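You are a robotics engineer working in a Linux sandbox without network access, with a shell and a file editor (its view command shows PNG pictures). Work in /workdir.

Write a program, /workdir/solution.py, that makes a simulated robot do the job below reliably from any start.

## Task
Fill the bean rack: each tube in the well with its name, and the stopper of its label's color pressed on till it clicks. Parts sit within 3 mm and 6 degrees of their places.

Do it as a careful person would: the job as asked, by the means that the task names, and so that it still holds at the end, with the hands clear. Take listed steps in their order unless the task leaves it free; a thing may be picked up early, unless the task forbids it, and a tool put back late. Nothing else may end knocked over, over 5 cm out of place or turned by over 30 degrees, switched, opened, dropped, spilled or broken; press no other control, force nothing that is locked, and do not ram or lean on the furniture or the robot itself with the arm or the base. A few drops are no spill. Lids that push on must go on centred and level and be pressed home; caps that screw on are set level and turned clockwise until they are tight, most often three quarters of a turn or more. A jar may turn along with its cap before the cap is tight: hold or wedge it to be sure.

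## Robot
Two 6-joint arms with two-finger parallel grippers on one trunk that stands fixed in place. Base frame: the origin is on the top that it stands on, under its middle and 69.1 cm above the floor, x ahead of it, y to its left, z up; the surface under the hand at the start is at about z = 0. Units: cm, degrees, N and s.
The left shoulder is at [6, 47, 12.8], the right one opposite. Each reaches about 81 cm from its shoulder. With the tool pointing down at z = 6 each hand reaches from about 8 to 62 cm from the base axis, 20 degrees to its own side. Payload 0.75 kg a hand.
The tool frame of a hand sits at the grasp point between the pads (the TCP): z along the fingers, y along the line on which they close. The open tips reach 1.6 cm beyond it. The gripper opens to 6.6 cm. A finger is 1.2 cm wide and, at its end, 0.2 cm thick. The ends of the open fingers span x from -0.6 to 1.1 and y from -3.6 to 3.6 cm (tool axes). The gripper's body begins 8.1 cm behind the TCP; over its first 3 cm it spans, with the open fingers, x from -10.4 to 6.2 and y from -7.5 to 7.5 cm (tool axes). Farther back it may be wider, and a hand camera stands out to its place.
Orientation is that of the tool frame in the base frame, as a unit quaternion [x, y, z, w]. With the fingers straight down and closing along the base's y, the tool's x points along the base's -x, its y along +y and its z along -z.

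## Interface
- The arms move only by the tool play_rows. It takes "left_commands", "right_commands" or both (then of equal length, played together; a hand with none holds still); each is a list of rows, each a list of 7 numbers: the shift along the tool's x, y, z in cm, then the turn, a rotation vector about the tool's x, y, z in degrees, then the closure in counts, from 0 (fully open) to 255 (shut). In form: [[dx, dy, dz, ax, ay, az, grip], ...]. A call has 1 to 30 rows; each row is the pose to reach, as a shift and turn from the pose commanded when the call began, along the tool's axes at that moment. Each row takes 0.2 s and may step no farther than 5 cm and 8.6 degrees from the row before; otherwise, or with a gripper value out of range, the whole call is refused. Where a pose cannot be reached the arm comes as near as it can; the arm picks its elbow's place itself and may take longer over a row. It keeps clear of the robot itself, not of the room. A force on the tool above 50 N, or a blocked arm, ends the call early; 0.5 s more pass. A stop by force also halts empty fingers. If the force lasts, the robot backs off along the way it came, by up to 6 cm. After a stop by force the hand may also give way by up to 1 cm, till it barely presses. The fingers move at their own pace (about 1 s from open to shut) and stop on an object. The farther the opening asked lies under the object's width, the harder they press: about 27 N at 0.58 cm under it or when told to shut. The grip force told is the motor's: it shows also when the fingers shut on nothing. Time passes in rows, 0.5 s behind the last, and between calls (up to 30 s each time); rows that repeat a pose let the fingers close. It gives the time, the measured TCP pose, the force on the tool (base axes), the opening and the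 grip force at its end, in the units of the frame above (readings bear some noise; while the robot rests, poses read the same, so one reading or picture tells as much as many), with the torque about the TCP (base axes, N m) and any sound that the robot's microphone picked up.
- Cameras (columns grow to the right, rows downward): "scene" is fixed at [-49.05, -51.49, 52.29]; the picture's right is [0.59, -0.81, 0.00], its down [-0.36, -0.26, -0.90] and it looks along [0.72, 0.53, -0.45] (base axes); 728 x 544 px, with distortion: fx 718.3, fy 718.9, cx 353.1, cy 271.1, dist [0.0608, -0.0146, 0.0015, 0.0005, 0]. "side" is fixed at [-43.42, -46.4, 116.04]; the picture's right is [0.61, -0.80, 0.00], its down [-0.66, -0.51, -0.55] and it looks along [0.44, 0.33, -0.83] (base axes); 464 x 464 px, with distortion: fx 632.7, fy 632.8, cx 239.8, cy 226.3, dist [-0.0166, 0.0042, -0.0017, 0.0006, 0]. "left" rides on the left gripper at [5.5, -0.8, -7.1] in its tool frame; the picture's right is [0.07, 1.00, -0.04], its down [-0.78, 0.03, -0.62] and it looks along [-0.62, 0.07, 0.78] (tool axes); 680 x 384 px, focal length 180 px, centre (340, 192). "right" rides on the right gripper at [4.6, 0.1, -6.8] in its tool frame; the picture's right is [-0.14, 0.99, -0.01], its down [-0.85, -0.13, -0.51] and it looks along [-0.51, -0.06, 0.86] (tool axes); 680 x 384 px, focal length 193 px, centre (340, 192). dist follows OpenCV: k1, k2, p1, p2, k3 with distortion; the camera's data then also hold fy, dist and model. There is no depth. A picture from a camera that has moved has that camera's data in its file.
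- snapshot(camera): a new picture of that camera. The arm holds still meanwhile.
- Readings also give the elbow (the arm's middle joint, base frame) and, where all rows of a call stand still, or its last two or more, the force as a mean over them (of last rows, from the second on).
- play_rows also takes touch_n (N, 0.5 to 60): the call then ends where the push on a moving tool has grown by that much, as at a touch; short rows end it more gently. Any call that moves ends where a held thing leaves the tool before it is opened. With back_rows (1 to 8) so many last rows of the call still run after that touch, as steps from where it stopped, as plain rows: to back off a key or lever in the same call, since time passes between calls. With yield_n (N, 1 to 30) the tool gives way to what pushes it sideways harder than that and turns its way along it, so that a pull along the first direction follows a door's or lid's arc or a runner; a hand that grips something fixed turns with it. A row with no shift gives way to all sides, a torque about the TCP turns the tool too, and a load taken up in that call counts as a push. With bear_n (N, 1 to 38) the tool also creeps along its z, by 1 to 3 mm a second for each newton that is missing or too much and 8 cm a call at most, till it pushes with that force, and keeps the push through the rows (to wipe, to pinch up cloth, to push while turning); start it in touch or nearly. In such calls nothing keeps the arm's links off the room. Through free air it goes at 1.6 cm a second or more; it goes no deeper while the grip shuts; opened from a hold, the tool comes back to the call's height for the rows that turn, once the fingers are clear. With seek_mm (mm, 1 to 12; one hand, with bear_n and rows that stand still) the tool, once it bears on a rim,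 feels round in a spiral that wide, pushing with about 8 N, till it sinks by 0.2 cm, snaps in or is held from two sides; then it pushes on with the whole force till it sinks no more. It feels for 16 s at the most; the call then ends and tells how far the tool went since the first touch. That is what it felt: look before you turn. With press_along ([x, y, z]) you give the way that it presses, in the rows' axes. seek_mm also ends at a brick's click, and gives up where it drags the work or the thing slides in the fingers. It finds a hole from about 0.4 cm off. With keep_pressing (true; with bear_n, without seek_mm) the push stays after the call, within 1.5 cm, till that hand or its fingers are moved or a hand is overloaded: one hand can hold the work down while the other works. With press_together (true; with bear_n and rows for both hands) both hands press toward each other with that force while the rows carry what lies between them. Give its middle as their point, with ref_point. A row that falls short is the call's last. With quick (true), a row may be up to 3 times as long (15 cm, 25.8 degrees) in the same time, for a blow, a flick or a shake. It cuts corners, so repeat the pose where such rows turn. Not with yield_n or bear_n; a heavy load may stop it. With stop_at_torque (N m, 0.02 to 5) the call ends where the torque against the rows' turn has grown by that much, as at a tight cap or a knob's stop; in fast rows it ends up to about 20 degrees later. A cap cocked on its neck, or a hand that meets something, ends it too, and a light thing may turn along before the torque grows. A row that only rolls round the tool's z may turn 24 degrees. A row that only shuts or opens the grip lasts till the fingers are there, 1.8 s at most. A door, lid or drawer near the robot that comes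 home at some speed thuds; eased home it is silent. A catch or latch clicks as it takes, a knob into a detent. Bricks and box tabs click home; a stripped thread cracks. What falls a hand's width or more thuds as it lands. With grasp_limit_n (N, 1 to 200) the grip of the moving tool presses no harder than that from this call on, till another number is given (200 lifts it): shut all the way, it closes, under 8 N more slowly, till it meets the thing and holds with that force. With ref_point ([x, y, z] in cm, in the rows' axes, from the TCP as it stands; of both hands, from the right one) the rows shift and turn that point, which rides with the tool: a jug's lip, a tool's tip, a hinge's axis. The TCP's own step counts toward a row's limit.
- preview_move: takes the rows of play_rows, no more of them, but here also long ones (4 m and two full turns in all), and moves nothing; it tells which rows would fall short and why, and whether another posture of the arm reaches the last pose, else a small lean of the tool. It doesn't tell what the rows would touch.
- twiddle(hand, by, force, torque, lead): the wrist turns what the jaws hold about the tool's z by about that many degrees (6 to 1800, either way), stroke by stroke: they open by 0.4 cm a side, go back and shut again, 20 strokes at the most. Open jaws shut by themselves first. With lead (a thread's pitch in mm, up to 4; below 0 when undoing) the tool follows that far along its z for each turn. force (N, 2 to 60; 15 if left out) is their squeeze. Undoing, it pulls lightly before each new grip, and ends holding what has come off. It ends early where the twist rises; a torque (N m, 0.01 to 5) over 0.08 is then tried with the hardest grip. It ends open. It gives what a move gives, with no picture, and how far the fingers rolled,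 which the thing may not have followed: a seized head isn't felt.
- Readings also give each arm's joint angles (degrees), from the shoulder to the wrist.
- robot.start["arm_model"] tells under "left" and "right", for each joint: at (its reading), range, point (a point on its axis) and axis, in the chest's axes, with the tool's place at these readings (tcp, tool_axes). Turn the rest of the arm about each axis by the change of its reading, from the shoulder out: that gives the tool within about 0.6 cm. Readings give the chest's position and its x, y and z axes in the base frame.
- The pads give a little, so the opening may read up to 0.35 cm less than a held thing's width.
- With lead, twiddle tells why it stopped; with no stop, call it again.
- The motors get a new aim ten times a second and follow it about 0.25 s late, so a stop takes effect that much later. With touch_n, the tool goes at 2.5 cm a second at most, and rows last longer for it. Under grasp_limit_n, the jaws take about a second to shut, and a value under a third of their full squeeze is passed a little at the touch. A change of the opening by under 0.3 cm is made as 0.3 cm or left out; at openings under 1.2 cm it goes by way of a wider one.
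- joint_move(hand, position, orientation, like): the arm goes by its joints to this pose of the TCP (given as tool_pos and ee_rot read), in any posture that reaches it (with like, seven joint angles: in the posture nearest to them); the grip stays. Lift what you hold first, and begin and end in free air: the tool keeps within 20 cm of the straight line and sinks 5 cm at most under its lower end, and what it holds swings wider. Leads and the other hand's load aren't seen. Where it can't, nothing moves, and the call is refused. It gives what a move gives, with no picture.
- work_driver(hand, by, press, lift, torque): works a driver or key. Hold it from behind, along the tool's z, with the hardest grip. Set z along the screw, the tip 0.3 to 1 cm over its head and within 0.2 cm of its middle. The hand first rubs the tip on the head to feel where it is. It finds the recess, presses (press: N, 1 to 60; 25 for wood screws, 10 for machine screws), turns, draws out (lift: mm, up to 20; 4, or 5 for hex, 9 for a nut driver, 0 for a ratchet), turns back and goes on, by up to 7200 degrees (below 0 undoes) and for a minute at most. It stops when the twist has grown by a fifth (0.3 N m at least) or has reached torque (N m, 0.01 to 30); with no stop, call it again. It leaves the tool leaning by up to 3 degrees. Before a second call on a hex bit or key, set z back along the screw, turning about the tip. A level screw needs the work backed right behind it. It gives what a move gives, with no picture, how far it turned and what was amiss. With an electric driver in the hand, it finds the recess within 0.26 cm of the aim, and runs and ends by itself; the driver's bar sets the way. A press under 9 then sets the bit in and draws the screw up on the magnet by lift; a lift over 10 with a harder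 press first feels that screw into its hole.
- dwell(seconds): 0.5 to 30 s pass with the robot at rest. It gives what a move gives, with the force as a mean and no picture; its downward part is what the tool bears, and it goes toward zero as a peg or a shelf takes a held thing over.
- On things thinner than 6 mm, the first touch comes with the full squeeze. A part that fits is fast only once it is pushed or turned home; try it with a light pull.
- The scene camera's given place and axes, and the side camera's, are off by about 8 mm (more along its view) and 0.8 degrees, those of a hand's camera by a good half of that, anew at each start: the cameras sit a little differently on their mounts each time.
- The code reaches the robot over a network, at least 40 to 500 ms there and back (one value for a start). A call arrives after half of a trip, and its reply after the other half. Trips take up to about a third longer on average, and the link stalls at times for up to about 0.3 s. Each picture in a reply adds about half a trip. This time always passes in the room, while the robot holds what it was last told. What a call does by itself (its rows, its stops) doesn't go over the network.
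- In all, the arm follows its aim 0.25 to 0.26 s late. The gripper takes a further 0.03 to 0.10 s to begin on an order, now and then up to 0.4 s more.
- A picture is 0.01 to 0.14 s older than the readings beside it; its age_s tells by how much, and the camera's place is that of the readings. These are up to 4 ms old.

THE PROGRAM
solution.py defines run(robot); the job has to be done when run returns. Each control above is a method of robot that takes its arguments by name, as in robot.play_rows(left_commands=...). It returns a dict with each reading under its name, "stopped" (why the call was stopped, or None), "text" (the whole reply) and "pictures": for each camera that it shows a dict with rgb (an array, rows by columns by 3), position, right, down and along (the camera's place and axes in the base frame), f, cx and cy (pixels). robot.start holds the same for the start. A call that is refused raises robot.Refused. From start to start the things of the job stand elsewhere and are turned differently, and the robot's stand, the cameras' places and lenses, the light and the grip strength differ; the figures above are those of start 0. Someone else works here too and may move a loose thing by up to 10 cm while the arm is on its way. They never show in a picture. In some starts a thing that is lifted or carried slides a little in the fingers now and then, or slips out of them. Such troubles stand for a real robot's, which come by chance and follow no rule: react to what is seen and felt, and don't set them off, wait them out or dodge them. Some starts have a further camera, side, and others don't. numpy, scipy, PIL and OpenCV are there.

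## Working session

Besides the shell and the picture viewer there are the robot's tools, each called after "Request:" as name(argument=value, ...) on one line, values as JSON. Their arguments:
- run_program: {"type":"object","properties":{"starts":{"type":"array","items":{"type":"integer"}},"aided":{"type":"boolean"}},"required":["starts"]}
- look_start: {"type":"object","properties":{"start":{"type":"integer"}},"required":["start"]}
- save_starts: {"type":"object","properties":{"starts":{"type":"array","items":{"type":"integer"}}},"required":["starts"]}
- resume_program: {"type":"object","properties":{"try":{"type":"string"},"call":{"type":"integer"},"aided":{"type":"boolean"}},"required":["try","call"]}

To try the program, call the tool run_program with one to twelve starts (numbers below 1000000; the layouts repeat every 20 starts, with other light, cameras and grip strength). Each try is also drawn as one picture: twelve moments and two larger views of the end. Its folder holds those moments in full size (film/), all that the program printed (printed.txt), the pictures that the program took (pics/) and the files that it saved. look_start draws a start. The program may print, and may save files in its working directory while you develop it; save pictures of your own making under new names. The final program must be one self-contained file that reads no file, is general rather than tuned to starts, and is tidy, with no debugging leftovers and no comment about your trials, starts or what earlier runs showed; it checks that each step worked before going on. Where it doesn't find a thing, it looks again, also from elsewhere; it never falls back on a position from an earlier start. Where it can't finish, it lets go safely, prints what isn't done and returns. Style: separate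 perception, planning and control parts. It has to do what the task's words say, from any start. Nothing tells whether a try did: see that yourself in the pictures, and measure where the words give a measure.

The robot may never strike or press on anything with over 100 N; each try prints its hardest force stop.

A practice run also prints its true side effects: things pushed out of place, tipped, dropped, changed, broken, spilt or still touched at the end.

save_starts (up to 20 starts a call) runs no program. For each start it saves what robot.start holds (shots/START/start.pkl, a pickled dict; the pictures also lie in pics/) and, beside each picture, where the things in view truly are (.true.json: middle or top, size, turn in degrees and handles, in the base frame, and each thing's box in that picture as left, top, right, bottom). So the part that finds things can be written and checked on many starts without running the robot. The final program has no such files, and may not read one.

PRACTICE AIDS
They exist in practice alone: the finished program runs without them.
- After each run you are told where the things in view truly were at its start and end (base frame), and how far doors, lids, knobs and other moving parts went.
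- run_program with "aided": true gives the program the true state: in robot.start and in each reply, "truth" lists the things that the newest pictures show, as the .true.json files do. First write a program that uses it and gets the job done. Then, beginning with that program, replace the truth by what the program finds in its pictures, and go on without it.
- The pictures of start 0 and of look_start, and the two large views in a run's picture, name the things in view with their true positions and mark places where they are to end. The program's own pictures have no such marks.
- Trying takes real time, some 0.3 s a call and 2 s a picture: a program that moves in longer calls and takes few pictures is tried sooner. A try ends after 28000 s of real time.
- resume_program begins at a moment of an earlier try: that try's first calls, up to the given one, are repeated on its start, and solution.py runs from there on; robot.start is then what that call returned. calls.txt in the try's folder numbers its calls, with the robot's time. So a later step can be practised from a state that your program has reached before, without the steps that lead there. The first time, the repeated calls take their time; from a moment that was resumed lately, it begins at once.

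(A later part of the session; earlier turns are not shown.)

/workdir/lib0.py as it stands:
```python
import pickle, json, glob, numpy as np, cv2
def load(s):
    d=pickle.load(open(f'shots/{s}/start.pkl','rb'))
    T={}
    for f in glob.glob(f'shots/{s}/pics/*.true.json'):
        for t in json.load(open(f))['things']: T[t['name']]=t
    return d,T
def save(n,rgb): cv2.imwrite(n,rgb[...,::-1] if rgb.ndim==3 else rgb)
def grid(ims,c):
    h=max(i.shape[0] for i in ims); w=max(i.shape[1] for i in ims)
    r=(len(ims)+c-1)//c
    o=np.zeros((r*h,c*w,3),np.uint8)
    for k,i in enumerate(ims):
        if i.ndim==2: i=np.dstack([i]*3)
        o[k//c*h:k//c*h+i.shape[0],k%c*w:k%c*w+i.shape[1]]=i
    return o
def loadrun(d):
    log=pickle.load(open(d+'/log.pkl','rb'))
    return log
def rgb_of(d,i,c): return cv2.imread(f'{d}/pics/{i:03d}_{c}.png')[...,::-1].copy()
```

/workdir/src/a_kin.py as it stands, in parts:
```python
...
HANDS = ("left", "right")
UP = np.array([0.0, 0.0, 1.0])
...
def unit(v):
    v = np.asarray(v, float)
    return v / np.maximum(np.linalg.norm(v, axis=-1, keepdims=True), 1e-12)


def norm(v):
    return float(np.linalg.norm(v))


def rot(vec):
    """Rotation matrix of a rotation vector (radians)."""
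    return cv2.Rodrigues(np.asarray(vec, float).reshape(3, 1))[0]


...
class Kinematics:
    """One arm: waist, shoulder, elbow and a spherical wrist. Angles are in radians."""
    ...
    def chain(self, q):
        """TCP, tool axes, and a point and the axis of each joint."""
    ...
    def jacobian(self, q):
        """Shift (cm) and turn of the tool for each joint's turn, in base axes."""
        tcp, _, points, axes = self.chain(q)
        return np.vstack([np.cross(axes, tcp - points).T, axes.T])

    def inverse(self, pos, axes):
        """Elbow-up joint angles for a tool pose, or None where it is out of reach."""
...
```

View /workdir/tmp/g0.png

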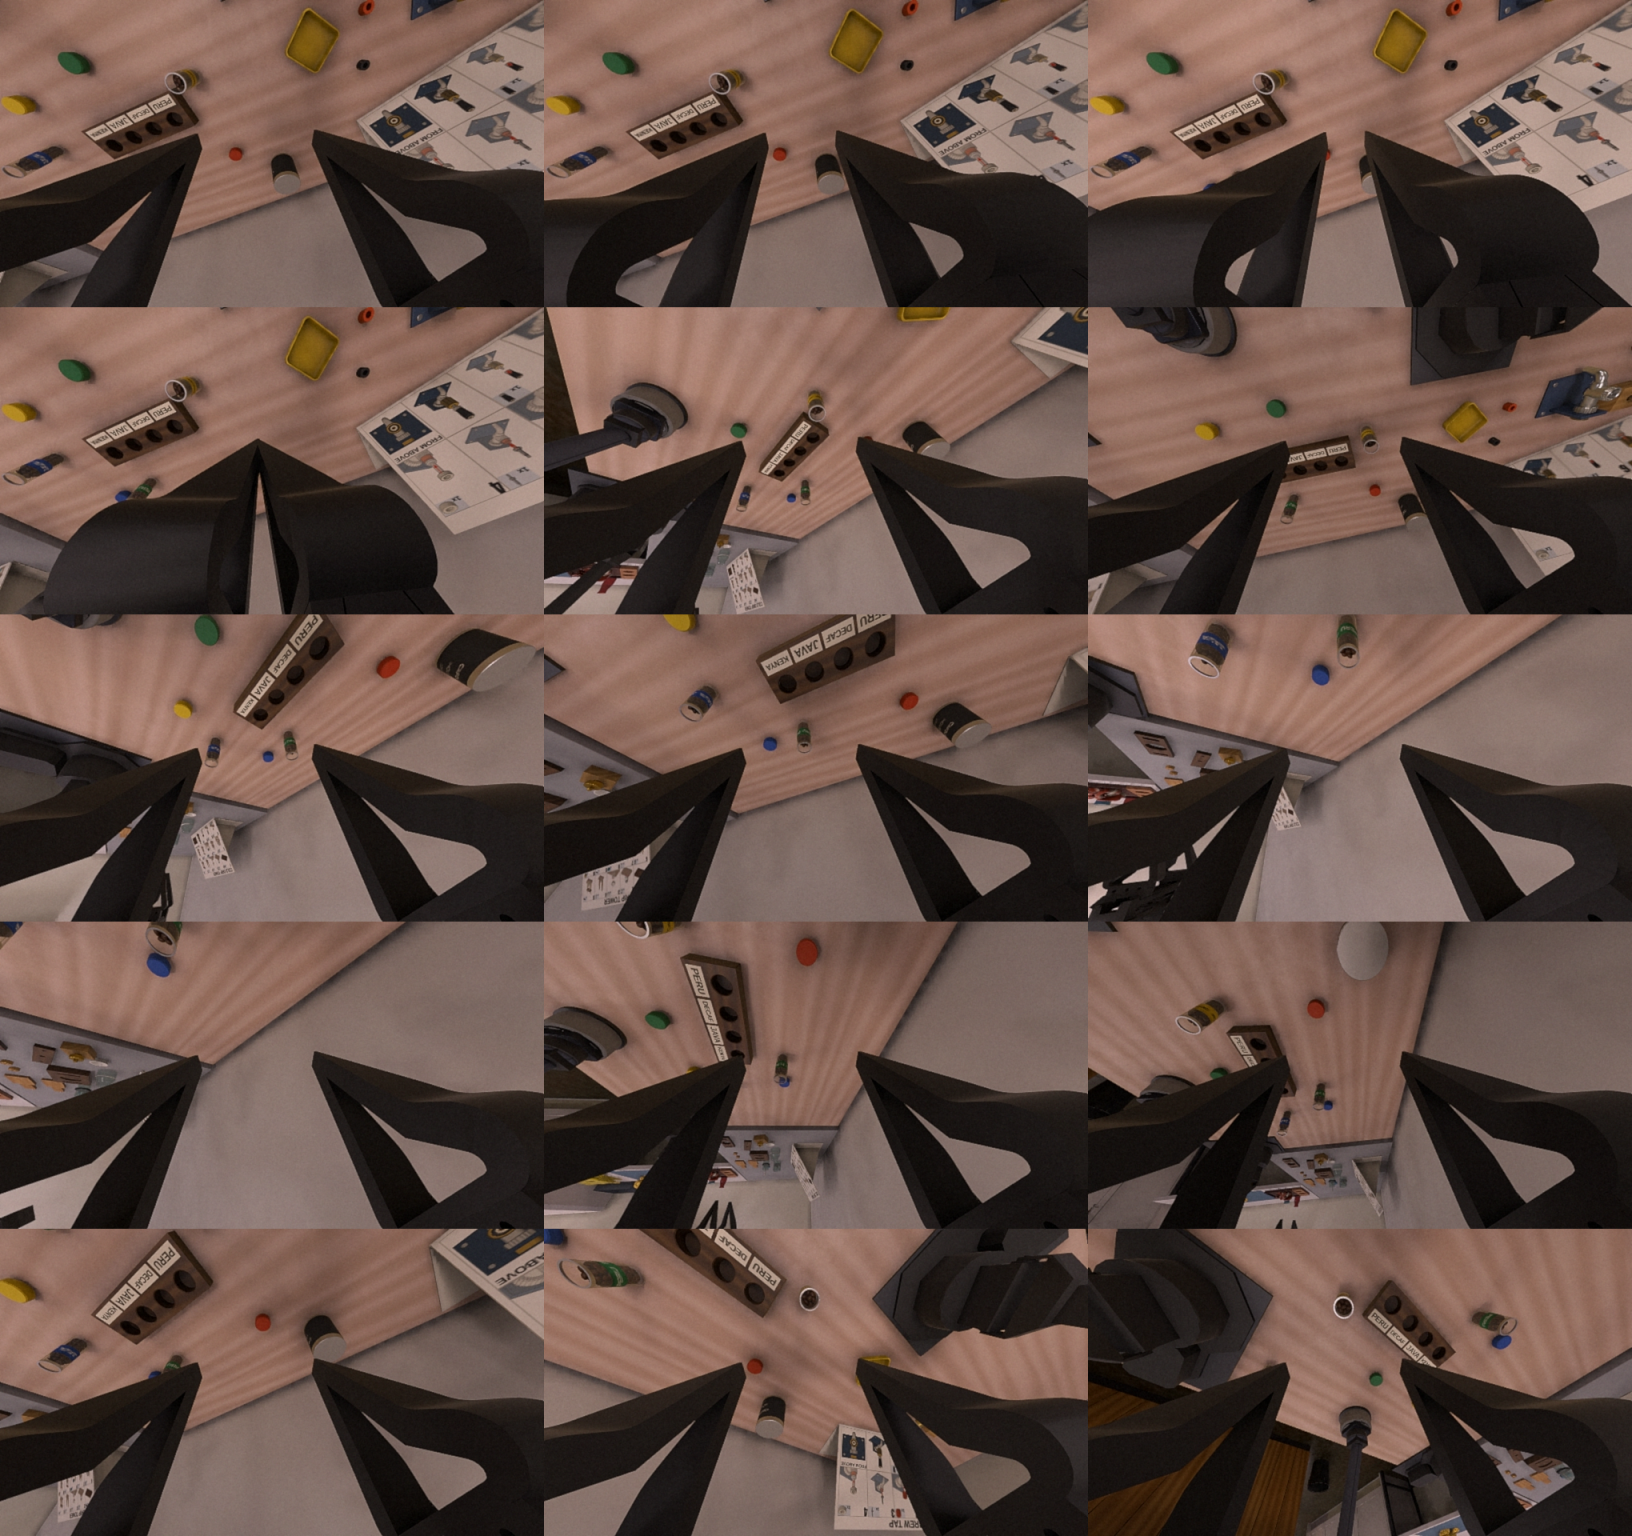

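```bash
cd /workdir && cat >> lib0.py <<'E'
def loadrun(d,pics=True):
    log=pickle.load(open(d+'/log.pkl','rb'))
    if pics:
        fs={}
        for f in sorted(glob.glob(d+'/pics/*.png'),key=lambda f:int(f.split('/')[-1].split('_')[0])): fs.setdefault(f.split('_')[-1][:-4],[]).append(f)
        for n,k,r in log:
            for c,p in (r.get('pictures') or {}).items():
                p['file']=fs[c].pop(0); p['rgb']=cv2.imread(p['file'])[...,::-1].copy()
    return log
import sys; sys.path.insert(0,'/workdir/src')
np.set_printoptions(precision=3,suppress=True,linewidth=170)
E
cat > exp/servo.py <<'E'
import sys; sys.path.insert(0,'/workdir')
from lib0 import *
from a_kin import *
for d in sorted(glob.glob('runs/004_*')):
  log=loadrun(d,False)
  for h in HANDS:
    k=Kinematics(log[0][2]['arm_model'][h],np.array([0,0,12.8]))
    rows=[];nj=0;qp=None
    for n,kw,r in log:
        if h+'_joint angles' not in r: continue
        q=np.radians(r[h+'_joint angles'])[k.MOVING]
        c=r.get('notes',{}).get('cmd')
        if c and c[0]==h:
            if n=='joint_move' and abs(c[1][1])>30: nj=1
            if nj and h+'_mean force' in r and norm(q-qp)>0.05:
                qc=k.inverse(c[1],c[2]); J=k.jacobian(q); J[:3]/=100
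                tau=J.T@np.r_[r[h+'_mean force'],r[h+'_torque']]
                tcp,R,P,A=k.chain(q)
                lev=lambda X:np.array([np.cross(X-P[i],UP)@A[i] for i in range(6)])/100
                rows.append((qc-q,q-qp,tau,lev(P[2]),lev(P[4]),lev(tcp),lev(tcp-10*R[:,0])))
        qp=q
    E,D,T,L1,L2,L3,L4=[np.array(x) for x in zip(*rows)]
    if d.endswith('t1') and h=='right':
        print(np.c_[np.degrees(E),np.degrees(D).round(0),T])
    out=[]
    for j in range(6):
        X=[np.sign(D[:,j]),]
        if j==1: X+=[L1[:,j],L2[:,j]-L1[:,j]+.3*(L3[:,j]-L2[:,j])]
        if j==2: X+=[L2[:,j]+.3*(L3[:,j]-L2[:,j])]
        if j in(3,4): X+=[L3[:,j]]
        X=np.array(X).T; m=abs(D[:,j])>0.03
        c=np.linalg.lstsq(X[m],np.degrees(E[m,j]),rcond=None)[0]
        out.append(f"{c.round(2)}~{np.std(X[m]@c-np.degrees(E[m,j])):.2f} f{np.mean(T[m,j]*np.sign(D[m,j])):.2f}")
    print(d[-7:],h[0],' '.join(out))
E
python3 exp/servo.py
```

```text
_start0 l [0.25]~0.11 f-0.23 [0.46 0.69 2.04]~0.24 f0.67 [0.54 2.61]~0.50 f-2.65 [0.01 3.42]~0.14 f-0.13 [0.14 0.45]~0.38 f1.30 [0.33]~0.18 f-0.09
_start0 r [0.26]~0.11 f-0.22 [0.39 2.38 1.77]~0.15 f0.51 [0.31 2.03]~0.21 f-2.29 [0.1  1.79]~0.12 f-0.02 [-0.02  2.01]~0.12 f1.05 [0.29]~0.15 f-0.08
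_start1 l [0.1]~0.38 f-0.21 [0.47 0.15 2.03]~0.45 f0.58 [0.51 2.18]~0.59 f-2.48 [ 0.33 -6.07]~0.12 f-0.07 [0.18 1.86]~0.45 f1.27 [0.18]~0.35 f-0.08
[[  -0.163   -0.887    0.484    0.095   -0.249   -0.194   35.     -16.      14.      -1.      -9.       4.      -0.021   -0.234   -2.283   -0.116   -0.984   -0.137]
 [   0.155   -0.179   -0.887    0.1     -0.135    0.255   16.      16.     -12.       1.       7.      56.      -0.209    0.553    2.766   -0.261    1.143   -0.068]
 [  -0.007   -0.235   -1.148   -0.234   -0.201   -0.142   -3.      10.      -7.      -6.     -21.     -44.       0.127    1.35     3.761    0.295    2.194    0.13 ]
 [  -0.28    -0.034   -1.492   -0.232    0.235    0.336   -1.      26.     -36.      -5.      18.      25.      -0.291    1.876    4.038    0.266    3.009   -0.118]
 [  -0.158   -1.6     -0.195    0.363   -0.542   -0.56   -14.      -7.      17.       8.     -33.     -39.       0.462   -0.439   -3.496    0.127   -2.706    0.085]
 [  -0.267   -0.622   -0.991    0.412   -0.164   -0.686  -15.       4.      -6.       6.       2.     -10.       0.219    1.887    4.57    -0.028    3.15     0.114]
 [  -0.467   -1.06    -0.767   -0.078   -0.037   -0.669  -14.      -1.      -3.       9.      31.     -46.       0.432    2.       2.584   -0.027    1.153    0.096]
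 [   0.197   -1.224    0.808    0.207    0.922   -0.575  -12.      22.     -40.      -1.      21.     -18.      -0.045    0.095    0.415   -0.082    0.249    0.094]
 [   0.348   -0.926    0.027    0.084   -0.4      0.636   17.     -50.      72.     -12.     -33.      70.      -0.252   -0.522   -3.046   -0.161   -1.75    -0.116]
 [   0.2     -0.285   -1.178    0.2      0.163    0.4     15.       5.      -6.       0.      16.      85.      -0.209    0.666    3.147   -0.217    1.585   -0.098]
 [  -0.015   -0.851   -0.169    0.2      0.021   -0.615    4.      -3.       3.       0.       0.    -175.      -0.315   -0.153   -2.654   -0.131   -1.627    0.079]
 [  -0.544   -0.787   -0.425    0.      -0.088    0.256  -28.      -6.       4.       0.       2.      90.       0.264    0.637   -0.005    0.169   -0.578   -0.111]]
_start1 r [0.16]~0.22 f-0.22 [0.43 3.12 1.92]~0.25 f0.65 [0.38 1.53]~0.55 f-2.73 [ 0.24 -3.65]~0.18 f-0.05 [0.19 2.51]~0.28 f1.18 [0.41]~0.22 f-0.10
start13 l [0.23]~0.12 f-0.20 [0.42 2.25 2.01]~0.22 f0.49 [0.37 1.91]~0.28 f-2.62 [ 0.22 -5.3 ]~0.07 f-0.04 [0.07 2.79]~0.14 f1.11 [0.35]~0.17 f-0.10
start13 r [0.32]~0.19 f-0.15 [ 0.37 -1.34  2.05]~0.60 f0.73 [0.61 2.95]~1.22 f-2.78 [ 0.09 -1.65]~0.15 f-0.11 [0.26 2.07]~0.68 f1.36 [0.32]~0.25 f-0.11
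_start2 l [0.2]~0.11 f-0.19 [0.53 3.6  1.85]~0.19 f0.70 [0.42 1.74]~0.35 f-2.73 [ 0.12 -1.15]~0.09 f-0.04 [0.02 3.74]~0.26 f1.26 [0.35]~0.18 f-0.09
_start2 r [0.23]~0.09 f-0.22 [ 0.38 -0.05  1.79]~0.45 f0.84 [0.68 2.59]~0.79 f-2.81 [ 0.21 -3.7 ]~0.15 f-0.08 [0.17 2.73]~0.41 f1.38 [0.33]~0.22 f-0.08
start25 l [0.15]~0.16 f-0.15 [0.48 4.88 1.76]~0.31 f0.74 [0.17 1.38]~1.01 f-2.77 [0.14 1.6 ]~0.09 f-0.06 [-0.11  4.21]~0.37 f1.20 [0.27]~0.25 f-0.09
start25 r [0.16]~0.20 f-0.20 [ 0.4  -0.58  1.74]~0.54 f0.66 [0.56 2.66]~1.21 f-2.48 [ 0.3  -9.12]~0.09 f-0.13 [0.16 3.85]~0.76 f1.21 [0.26]~0.28 f-0.07
_start4 l [0.28]~0.13 f-0.23 [0.35 1.5  1.33]~0.26 f0.62 [0.37 2.92]~0.26 f-2.51 [ 0.14 -1.79]~0.11 f-0.08 [0.09 0.97]~0.18 f1.27 [0.37]~0.15 f-0.11
_start4 r [0.2]~0.21 f-0.19 [0.42 2.76 1.96]~0.21 f0.61 [0.4  2.16]~0.20 f-2.70 [ 0.16 -1.88]~0.05 f-0.10 [0.06 2.14]~0.10 f1.09 [0.26]~0.22 f-0.07
_start6 l [0.27]~0.19 f-0.25 [0.49 1.32 1.86]~0.29 f0.58 [0.48 2.28]~0.42 f-2.34 [ 0.34 -8.6 ]~0.09 f-0.07 [0.19 0.75]~0.30 f1.15 [0.42]~0.19 f-0.09
_start6 r [0.3]~0.09 f-0.24 [0.4  0.78 1.9 ]~0.29 f0.71 [0.46 2.21]~0.22 f-2.76 [ 0.12 -1.61]~0.11 f-0.07 [0.13 2.52]~0.26 f1.15 [0.28]~0.18 f-0.10
_start9 l [0.27]~0.18 f-0.13 [0.46 1.62 1.93]~0.35 f0.66 [0.4  1.66]~0.50 f-2.57 [ 0.03 -1.67]~0.11 f-0.07 [0.02 3.29]~0.34 f1.14 [0.32]~0.21 f-0.09
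_start9 r [0.4]~0.12 f-0.28 [0.48 5.38 1.6 ]~0.32 f0.53 [0.14 1.28]~0.76 f-2.57 [ 0.19 -2.5 ]~0.14 f-0.06 [-0.19  4.6 ]~0.37 f1.33 [0.47]~0.15 f-0.09
```

```bash
cd /workdir && cat > exp/col.py <<'E'
import sys; sys.path.insert(0,'/workdir')
from lib0 import *
st={}
for s in range(40):
    d,T=load(s)
    for c,p in d['pictures'].items():
        im=cv2.GaussianBlur(p['rgb'].astype(np.float32)/255,(0,0),0.8); hsv=cv2.cvtColor(im,cv2.COLOR_RGB2HSV); hsv[...,0]=(hsv[...,0]+60)%360-60
        for t in json.load(open(f'shots/{s}/pics/000_{c}.true.json'))['things']:
            l,tp,r,b=t['box']
            if l<=1 or tp<=1 or r>=im.shape[1]-2 or b>=im.shape[0]-2: continue
            if 'stopper' in t['name']:
                v=hsv[(tp+b)//2,(l+r)//2]
                if v[1]>.4 and v[2]>.15: st.setdefault(t['name'],[]).append(v)
                ring=np.r_[hsv[max(tp-6,0),l:r],hsv[tp:b,max(l-6,0)],hsv[tp:b,min(r+6,im.shape[1]-1)]]
                m=np.median(ring,0)
                if m[2]>.25:
                  st.setdefault('table',[]).append(m)
                  if v[1]>.4 and v[2]>.15 and t['name'][0] in 'yr': st.setdefault(t['name']+' rel',[]).append([v[0]-m[0],(1-v[1])/(1-m[1]),v[2]/m[2]])
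            if 'rack' in t['name']:
                w=hsv[tp:b,l:r].reshape(-1,3); w=w[(w[:,2]<.6*np.percentile(w[:,2],80))&(w[:,2]>.15)&(w[:,1]>.3)&(w[:,0]<40)]
                if len(w)>100: st.setdefault('rack',[]).append(np.median(w,0))
for k,v in sorted(st.items()):
    print(k,len(v)); print(np.percentile(v,[0,1,5,50,95,99,100],axis=0).T.round(2))
E
python3 exp/col.py
```

```text
Traceback (most recent call last):
  File "/workdir/exp/col.py", line 9, in <module>
    l,tp,r,b=t['box']
             ~^^^^^^^
KeyError: 'box'
```

```bash
cd /workdir && sed -i "s/            l,tp,r,b=t\['box'\]/            if 'box' not in t: continue\n            l,tp,r,b=t['box']/" exp/col.py && python3 exp/col.py
```

```text
blue stopper 124
[[ 19.4   64.38 212.15 219.47 225.33 226.46 232.47]
 [  0.41   0.43   0.48   0.56   0.65   0.68   0.7 ]
 [  0.17   0.17   0.21   0.36   0.5    0.57   0.59]]
green stopper 105
[[ 93.68  96.01  97.85 111.23 123.51 127.14 127.29]
 [  0.41   0.41   0.43   0.5    0.61   0.68   0.76]
 [  0.15   0.17   0.2    0.34   0.44   0.47   0.51]]
rack 125
[[13.82 13.88 16.44 22.52 29.38 30.54 30.87]
 [ 0.38  0.4   0.44  0.52  0.65  0.69  0.71]
 [ 0.18  0.18  0.2   0.27  0.36  0.4   0.4 ]]
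red stopper 131
[[-4.81 -3.98 -0.33  5.9  11.17 12.14 13.1 ]
 [ 0.66  0.68  0.7   0.79  0.9   0.93  0.94]
 [ 0.28  0.29  0.35  0.56  0.7   0.79  0.82]]
red stopper rel 130
[[-50.73 -47.1  -41.88 -26.13  -9.26  -6.8   -3.5 ]
 [  0.12   0.13   0.2    0.41   0.62   0.82   0.83]
 [  0.44   0.52   0.58   0.94   1.28   1.46   1.9 ]]
table 480
[[11.29 13.88 16.57 31.6  45.55 51.95 52.63]
 [ 0.17  0.24  0.34  0.48  0.63  0.67  0.71]
 [ 0.28  0.36  0.41  0.57  0.77  0.86  0.95]]
yellow stopper 119
[[33.81 34.15 36.26 41.25 48.08 49.32 50.41]
 [ 0.64  0.7   0.77  0.85  0.97  0.99  1.  ]
 [ 0.36  0.37  0.41  0.65  0.86  0.98  0.99]]
yellow stopper rel 119
[[-6.62 -5.34 -0.53  9.12 23.37 28.77 30.49]
 [ 0.01  0.01  0.08  0.28  0.5   0.64  0.69]
 [ 0.61  0.65  0.77  1.16  1.45  1.55  1.69]]
```

```bash
cd /workdir && python3 -c "
from lib0 import *
a=cv2.imread('tmp/g2.png')[...,::-1]
S=40
H=cv2.getPerspectiveTransform(np.float32([(675,122),(968,158),(830,545),(452,480)]),np.float32([(0,9),(0,0),(25,0),(25,9)])*S+20)
w=cv2.warpPerspective(a,H,(25*S+40,9*S+40))
def cm(p): q=cv2.perspectiveTransform(np.float32([p]),H)[0]; return ((q-20)/S-[12.5,4.5])*[1,-1]
print(cm([(685,129),(767,138),(730,203),(648,193),(533,372),(635,386),(587,484),(483,466)]))
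print(cm([(783,186),(910,192),(650,455),(803,467),(730,427),(722,494),(848,168),(844,212)]))
b=load(1)[0]['pictures']['right']['rgb'][0:250,190:660]
save('tmp/g0.png',np.vstack([cv2.resize(b,(1410,750),interpolation=cv2.INTER_CUBIC),np.pad(w,((0,0),(0,370),(0,0)))]))
"
```

```text
[[-12.012  -4.078]
 [-12.107  -1.531]
 [ -6.608  -1.592]
 [ -6.546  -4.02 ]
 [  6.185  -4.167]
 [  6.075  -1.513]
 [ 11.58   -1.414]
 [ 11.562  -3.993]]
[[ -8.42   -0.368]
 [ -9.215   3.233]
 [  9.619  -0.328]
 [  8.956   3.265]
 [  7.491   1.206]
 [ 10.96    1.704]
 [-10.482   1.216]
 [ -7.055   1.651]]
```

View /workdir/tmp/g0.png

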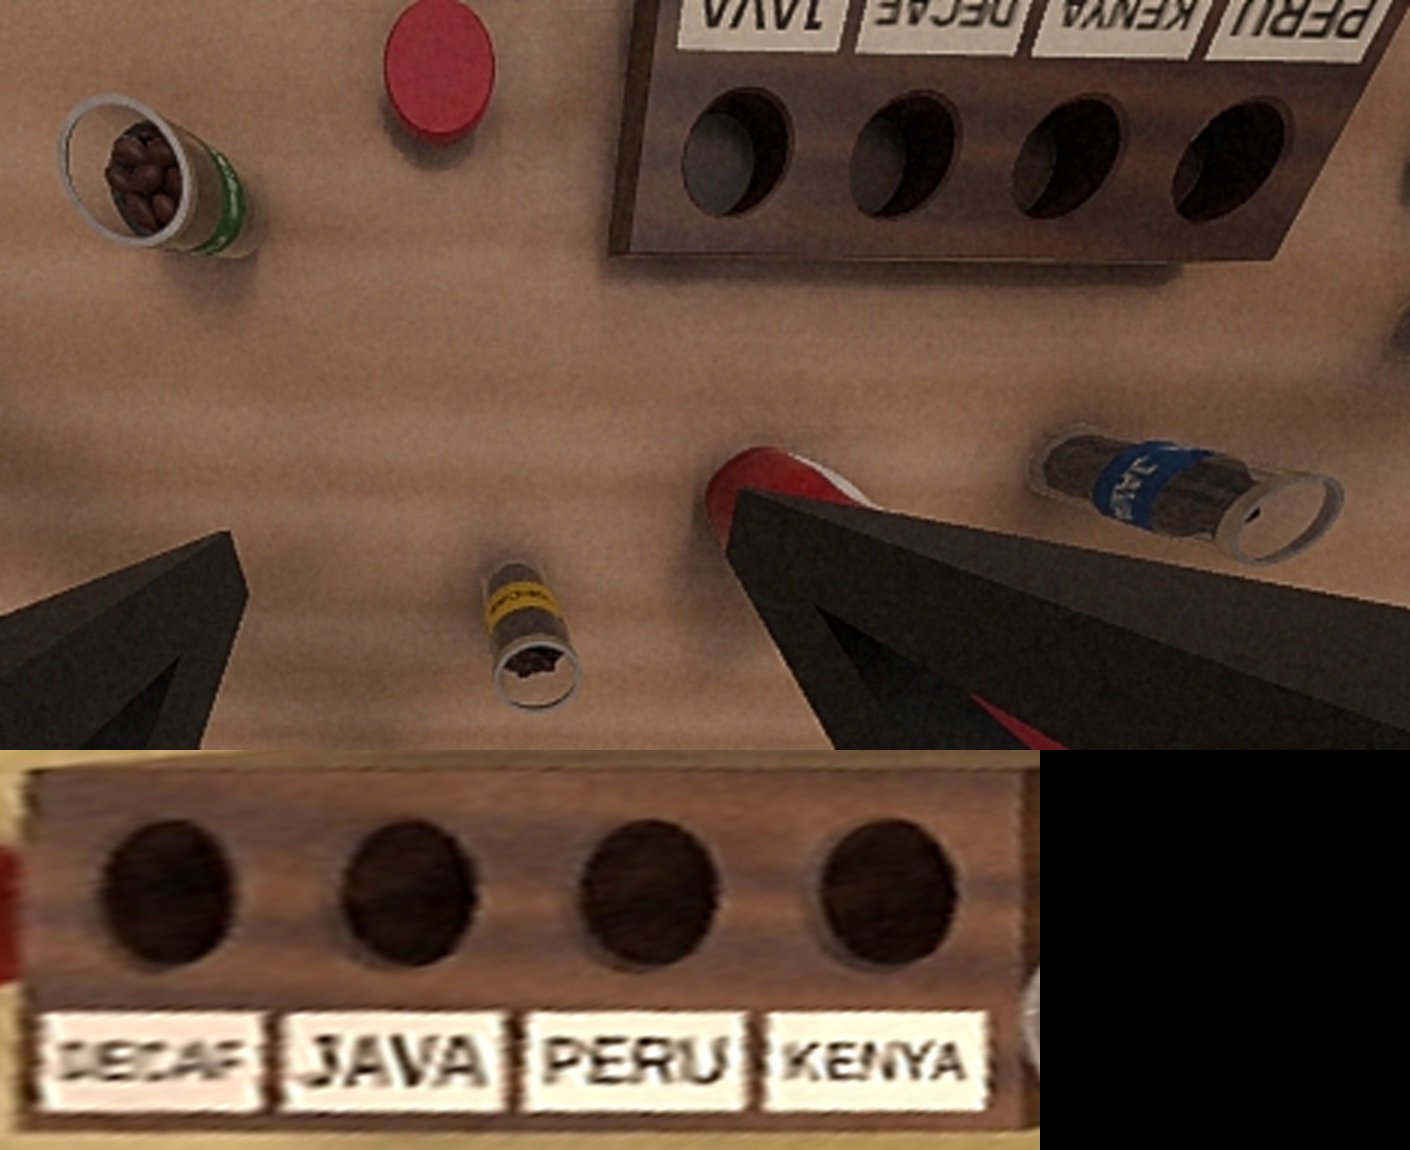

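```bash
cd /workdir && cat > exp/finger.py <<'E'
import sys; sys.path.insert(0,'/workdir')
from lib0 import *
from a_kin import *
def mount(r,p,h):
    R=Rotation.from_quat(r[h+'_ee_rot']).as_matrix()
    return R.T@(p['position']-r[h+'_tool_pos']), Rotation.from_matrix(np.array([p['right'],p['down'],p['along']])@R).as_matrix()
def proj(P,c,M,f): X=(P-c)@M.T; return X[...,:2]/X[...,2:]*f+[339.5,191.5]
def samp(im,uv): return cv2.remap(im,uv[...,0].astype('f'),uv[...,1].astype('f'),cv2.INTER_LINEAR,borderMode=cv2.BORDER_REPLICATE)
cams=[]
for d in sorted(glob.glob('runs/004_*')):
    log=loadrun(d)
    for h in HANDS:
        ims={};last=None
        for n,k,r in log:
            if h+'_opening' in r: last=r
            if h in r.get('pictures',{}):
                p=r['pictures'][h]; ims.setdefault(round(last[h+'_opening']),[]).append((last[h+'_opening'],p['rgb'].max(2))); c,M=mount(last,p,h)
        cams.append(dict(c=c,M=M,f=p['f'],ims=[(np.mean([a for a,b in v]),np.mean([b for a,b in v],0).astype('f')) for o,v in ims.items() if o>0]))
for s in range(40):
    r,_=load(s)
    if s in (0,1,2,4,6,9,13,25): continue
    for h in HANDS:
        p=r['pictures'][h]; c,M=mount(r,p,h); cams.append(dict(c=c,M=M,f=p['f'],ims=[(r[h+'_opening'],p['rgb'].max(2).astype('f'))]))
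def model(g,o):
    w,y0,th,sx,sy,sx2,sy2=g
    P=[];Q=[]
    for sg in (-1,1):
        for a,dv,ts in (([w,y0,1.6],[-2*w,0,0],np.linspace(.2,.8,8)),([-w,y0,1.6],[-sx,sy,-1],np.linspace(.3,3,8)),([w,y0+th,1.6],[-sx2,-sy2,1],-np.linspace(.3,2.5,8))):
            p=(np.array(a)+ts[:,None]*dv+[0,o/2,0]); P.append(p*[1,sg,1]); Q.append((p+.01*sg*np.array(dv))*[1,sg,1])
    return np.vstack(P),np.vstack(Q)
g=np.array([.55,0,.1,.2,0.0,.2,.4])
def normals(g,o,c,M,f):
    P,Q=model(g,o); u=proj(P,c,M,f); t=unit(proj(Q,c,M,f)-u); return u,np.stack([-t[...,1],t[...,0]],-1)
G=np.stack(np.meshgrid(*[np.arange(-1,1.01,.1)]*3),-1).reshape(-1,1,3)
for C in cams:
    o,im=C['ims'][0]; u,n=normals(g,o,C['c']+G,C['M'],C['f']); L=np.log(cv2.GaussianBlur(im,(0,0),1.5)+15)
    sc=(samp(L,u+3*n)-samp(L,u-3*n)).mean(1); C['x']=np.r_[G[sc.argmax(),0],0,0,0]; C['sc']=sc.max()
print(np.round([C['sc'] for C in cams],1))
cams=[C for C in cams if C['sc']>.5]
for rng in (7,4,3,2):
    t=np.arange(-rng,rng+.01,.25)
    for C in cams:
        C['m']=[]
        for o,im in C['ims']:
            u,n=normals(g,o,C['c']+C['x'][:3],C['M']@rot(C['x'][3:]),C['f'])
            pr=ndimage.gaussian_filter1d(samp(im,u[:,None]+t[:,None]*n[:,None]),3,order=1,axis=1,mode='nearest'); k=pr.argmax(1)
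            C['m'].append((o,u+t[k][:,None]*n,n,(pr.max(1)>2.5)*1.))
    def res1(g,x,C): return np.concatenate([((proj(model(g,o)[0],C['c']+x[:3],C['M']@rot(x[3:]),C['f'])-u)*n).sum(1)*w/.3 for o,u,n,w in C['m']]+[x[:3]/.3,x[3:]/.006])
    for it in range(4):
        H=np.zeros((7+6*len(cams),)*2); b=np.zeros(len(H)); rs=[]
        for i,C in enumerate(cams):
            z=np.r_[g,C['x']]; r=res1(g,C['x'],C); J=np.array([(res1((z+e)[:7],(z+e)[7:],C)-r)/1e-5 for e in np.eye(13)*1e-5]).T
            w=1/(1+(r/rng)**2); w[-6:]=1; ix=np.r_[:7,7+6*i:13+6*i]; H[np.ix_(ix,ix)]+=J.T*w@J; b[ix]+=J.T@(w*r); rs.append(r[:-6])
        dx=-np.linalg.solve(H,b); g=g+dx[:7]
        for i,C in enumerate(cams): C['x']=C['x']+dx[7+6*i:13+6*i]
    print(g,np.median(abs(np.concatenate(rs)))*.3)
X=np.array([C['x'] for C in cams]); print(X.mean(0),X.std(0),abs(X).max(0)); print(np.array([C['M']@C['x'][:3] for C in cams]).std(0))
pickle.dump(X[:16],open('tmp/mounts.pkl','wb'))
# stereo on outer silhouette
for C in cams[8:10]+cams[12:13]:
    c=C['c']+C['x'][:3]; M=C['M']@rot(C['x'][3:]); out=[]
    for a in np.radians(np.arange(26,80,4)):
        dv=np.array([-np.sin(a),0,np.cos(a)]); ty=np.linspace(-2.2,2.2,1500); e=[]
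        for o,im in C['ims'][1:]:
            uv=proj(c+dv+ty[:,None]*[0,1,0],c,M,C['f']); ok=(uv[:,0]>0)&(uv[:,0]<679)&(uv[:,1]<383); dark=(samp(im,uv[None])[0]<62)
            lab,n=ndimage.label(dark&ok); big=[i for i in range(1,n+1) if (lab==i).sum()>25]
            if not big: e.append(np.nan); continue
            k=np.where(lab==big[-1])[0][-1]; e.append(ty[k] if ok[min(k+1,1499)] else np.nan)
        dep=(C['ims'][1][0]-C['ims'][2][0])/2/(e[0]-e[1]+1e-9); out.append(c+dep*(dv+[0,e[0],0])-[0,C['ims'][1][0]/2,0])
    print(np.array(out).T.round(1))
E
python3 exp/finger.py
```

```text
[1.  0.9 0.9 0.6 1.  1.1 0.9 0.9 0.9 0.9 0.9 0.9 0.9 0.9 1.  1.  1.  1.  1.  0.8 0.9 0.8 0.9 0.8 0.9 0.9 1.  0.8 1.1 1.  0.9 0.8 0.9 0.9 0.8 0.9 1.  1.  0.9 1.  0.8 0.9
 0.8 0.8 0.9 0.9 0.9 0.8 0.8 0.9 1.  0.9 0.9 1.  1.1 1.  0.9 0.8 0.9 0.8 0.6 0.8 1.  1.1 1.  1.  1.1 1.2 0.9 0.9 1.  1.  1.1 1.1 1.  0.9 0.8 1.  0.8 0.8]
[ 0.49  -0.001  0.152  0.347  0.091  0.204  0.437] 0.09429948827193618
[ 0.488 -0.002  0.173  0.361  0.1    0.204  0.437] 0.05080505302038676
[ 0.488 -0.003  0.172  0.361  0.1    0.205  0.434] 0.02650668232794582
[ 0.488 -0.003  0.173  0.361  0.1    0.204  0.437] 0.01955989456426848
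[-0.294 -0.087 -0.052 -0.     0.001 -0.001] [0.382 0.264 0.492 0.004 0.004 0.005] [1.156 0.86  1.395 0.012 0.011 0.017]
[0.267 0.268 0.561]
[[ nan  nan  1.1  1.6  1.5  1.9  2.4  2.4  2.3  nan  nan  nan  nan  nan]
 [ nan  nan  1.3  1.5  2.1  0.4  2.4  2.5  2.5  nan  nan  nan  nan  nan]
 [ nan  nan -1.5 -2.8 -3.2 -4.1 -4.9 -5.1 -5.3  nan  nan  nan  nan  nan]]
[[   nan    0.8   90.5    1.     2.5    2.4    nan    nan    nan    nan    nan    nan    nan    nan]
 [   nan    1.3 -150.3    2.8    2.4    2.6    nan    nan    nan    nan    nan    nan    nan    nan]
 [   nan   -0.6 -134.5   -2.6   -4.9   -5.1    nan    nan    nan    nan    nan    nan    nan    nan]]
[[-129.2 -148.     1.2    1.4    1.3    2.4    2.4    2.4    2.4    nan    nan    nan    nan    nan]
 [ 349.3  296.5    1.5    1.9    2.5    2.4    2.5    2.5    2.5    nan    nan    nan    nan    nan]
 [ 267.5  257.5   -1.8   -2.7   -3.1   -4.6   -4.9   -5.1   -5.3    nan    nan    nan    nan    nan]]
```

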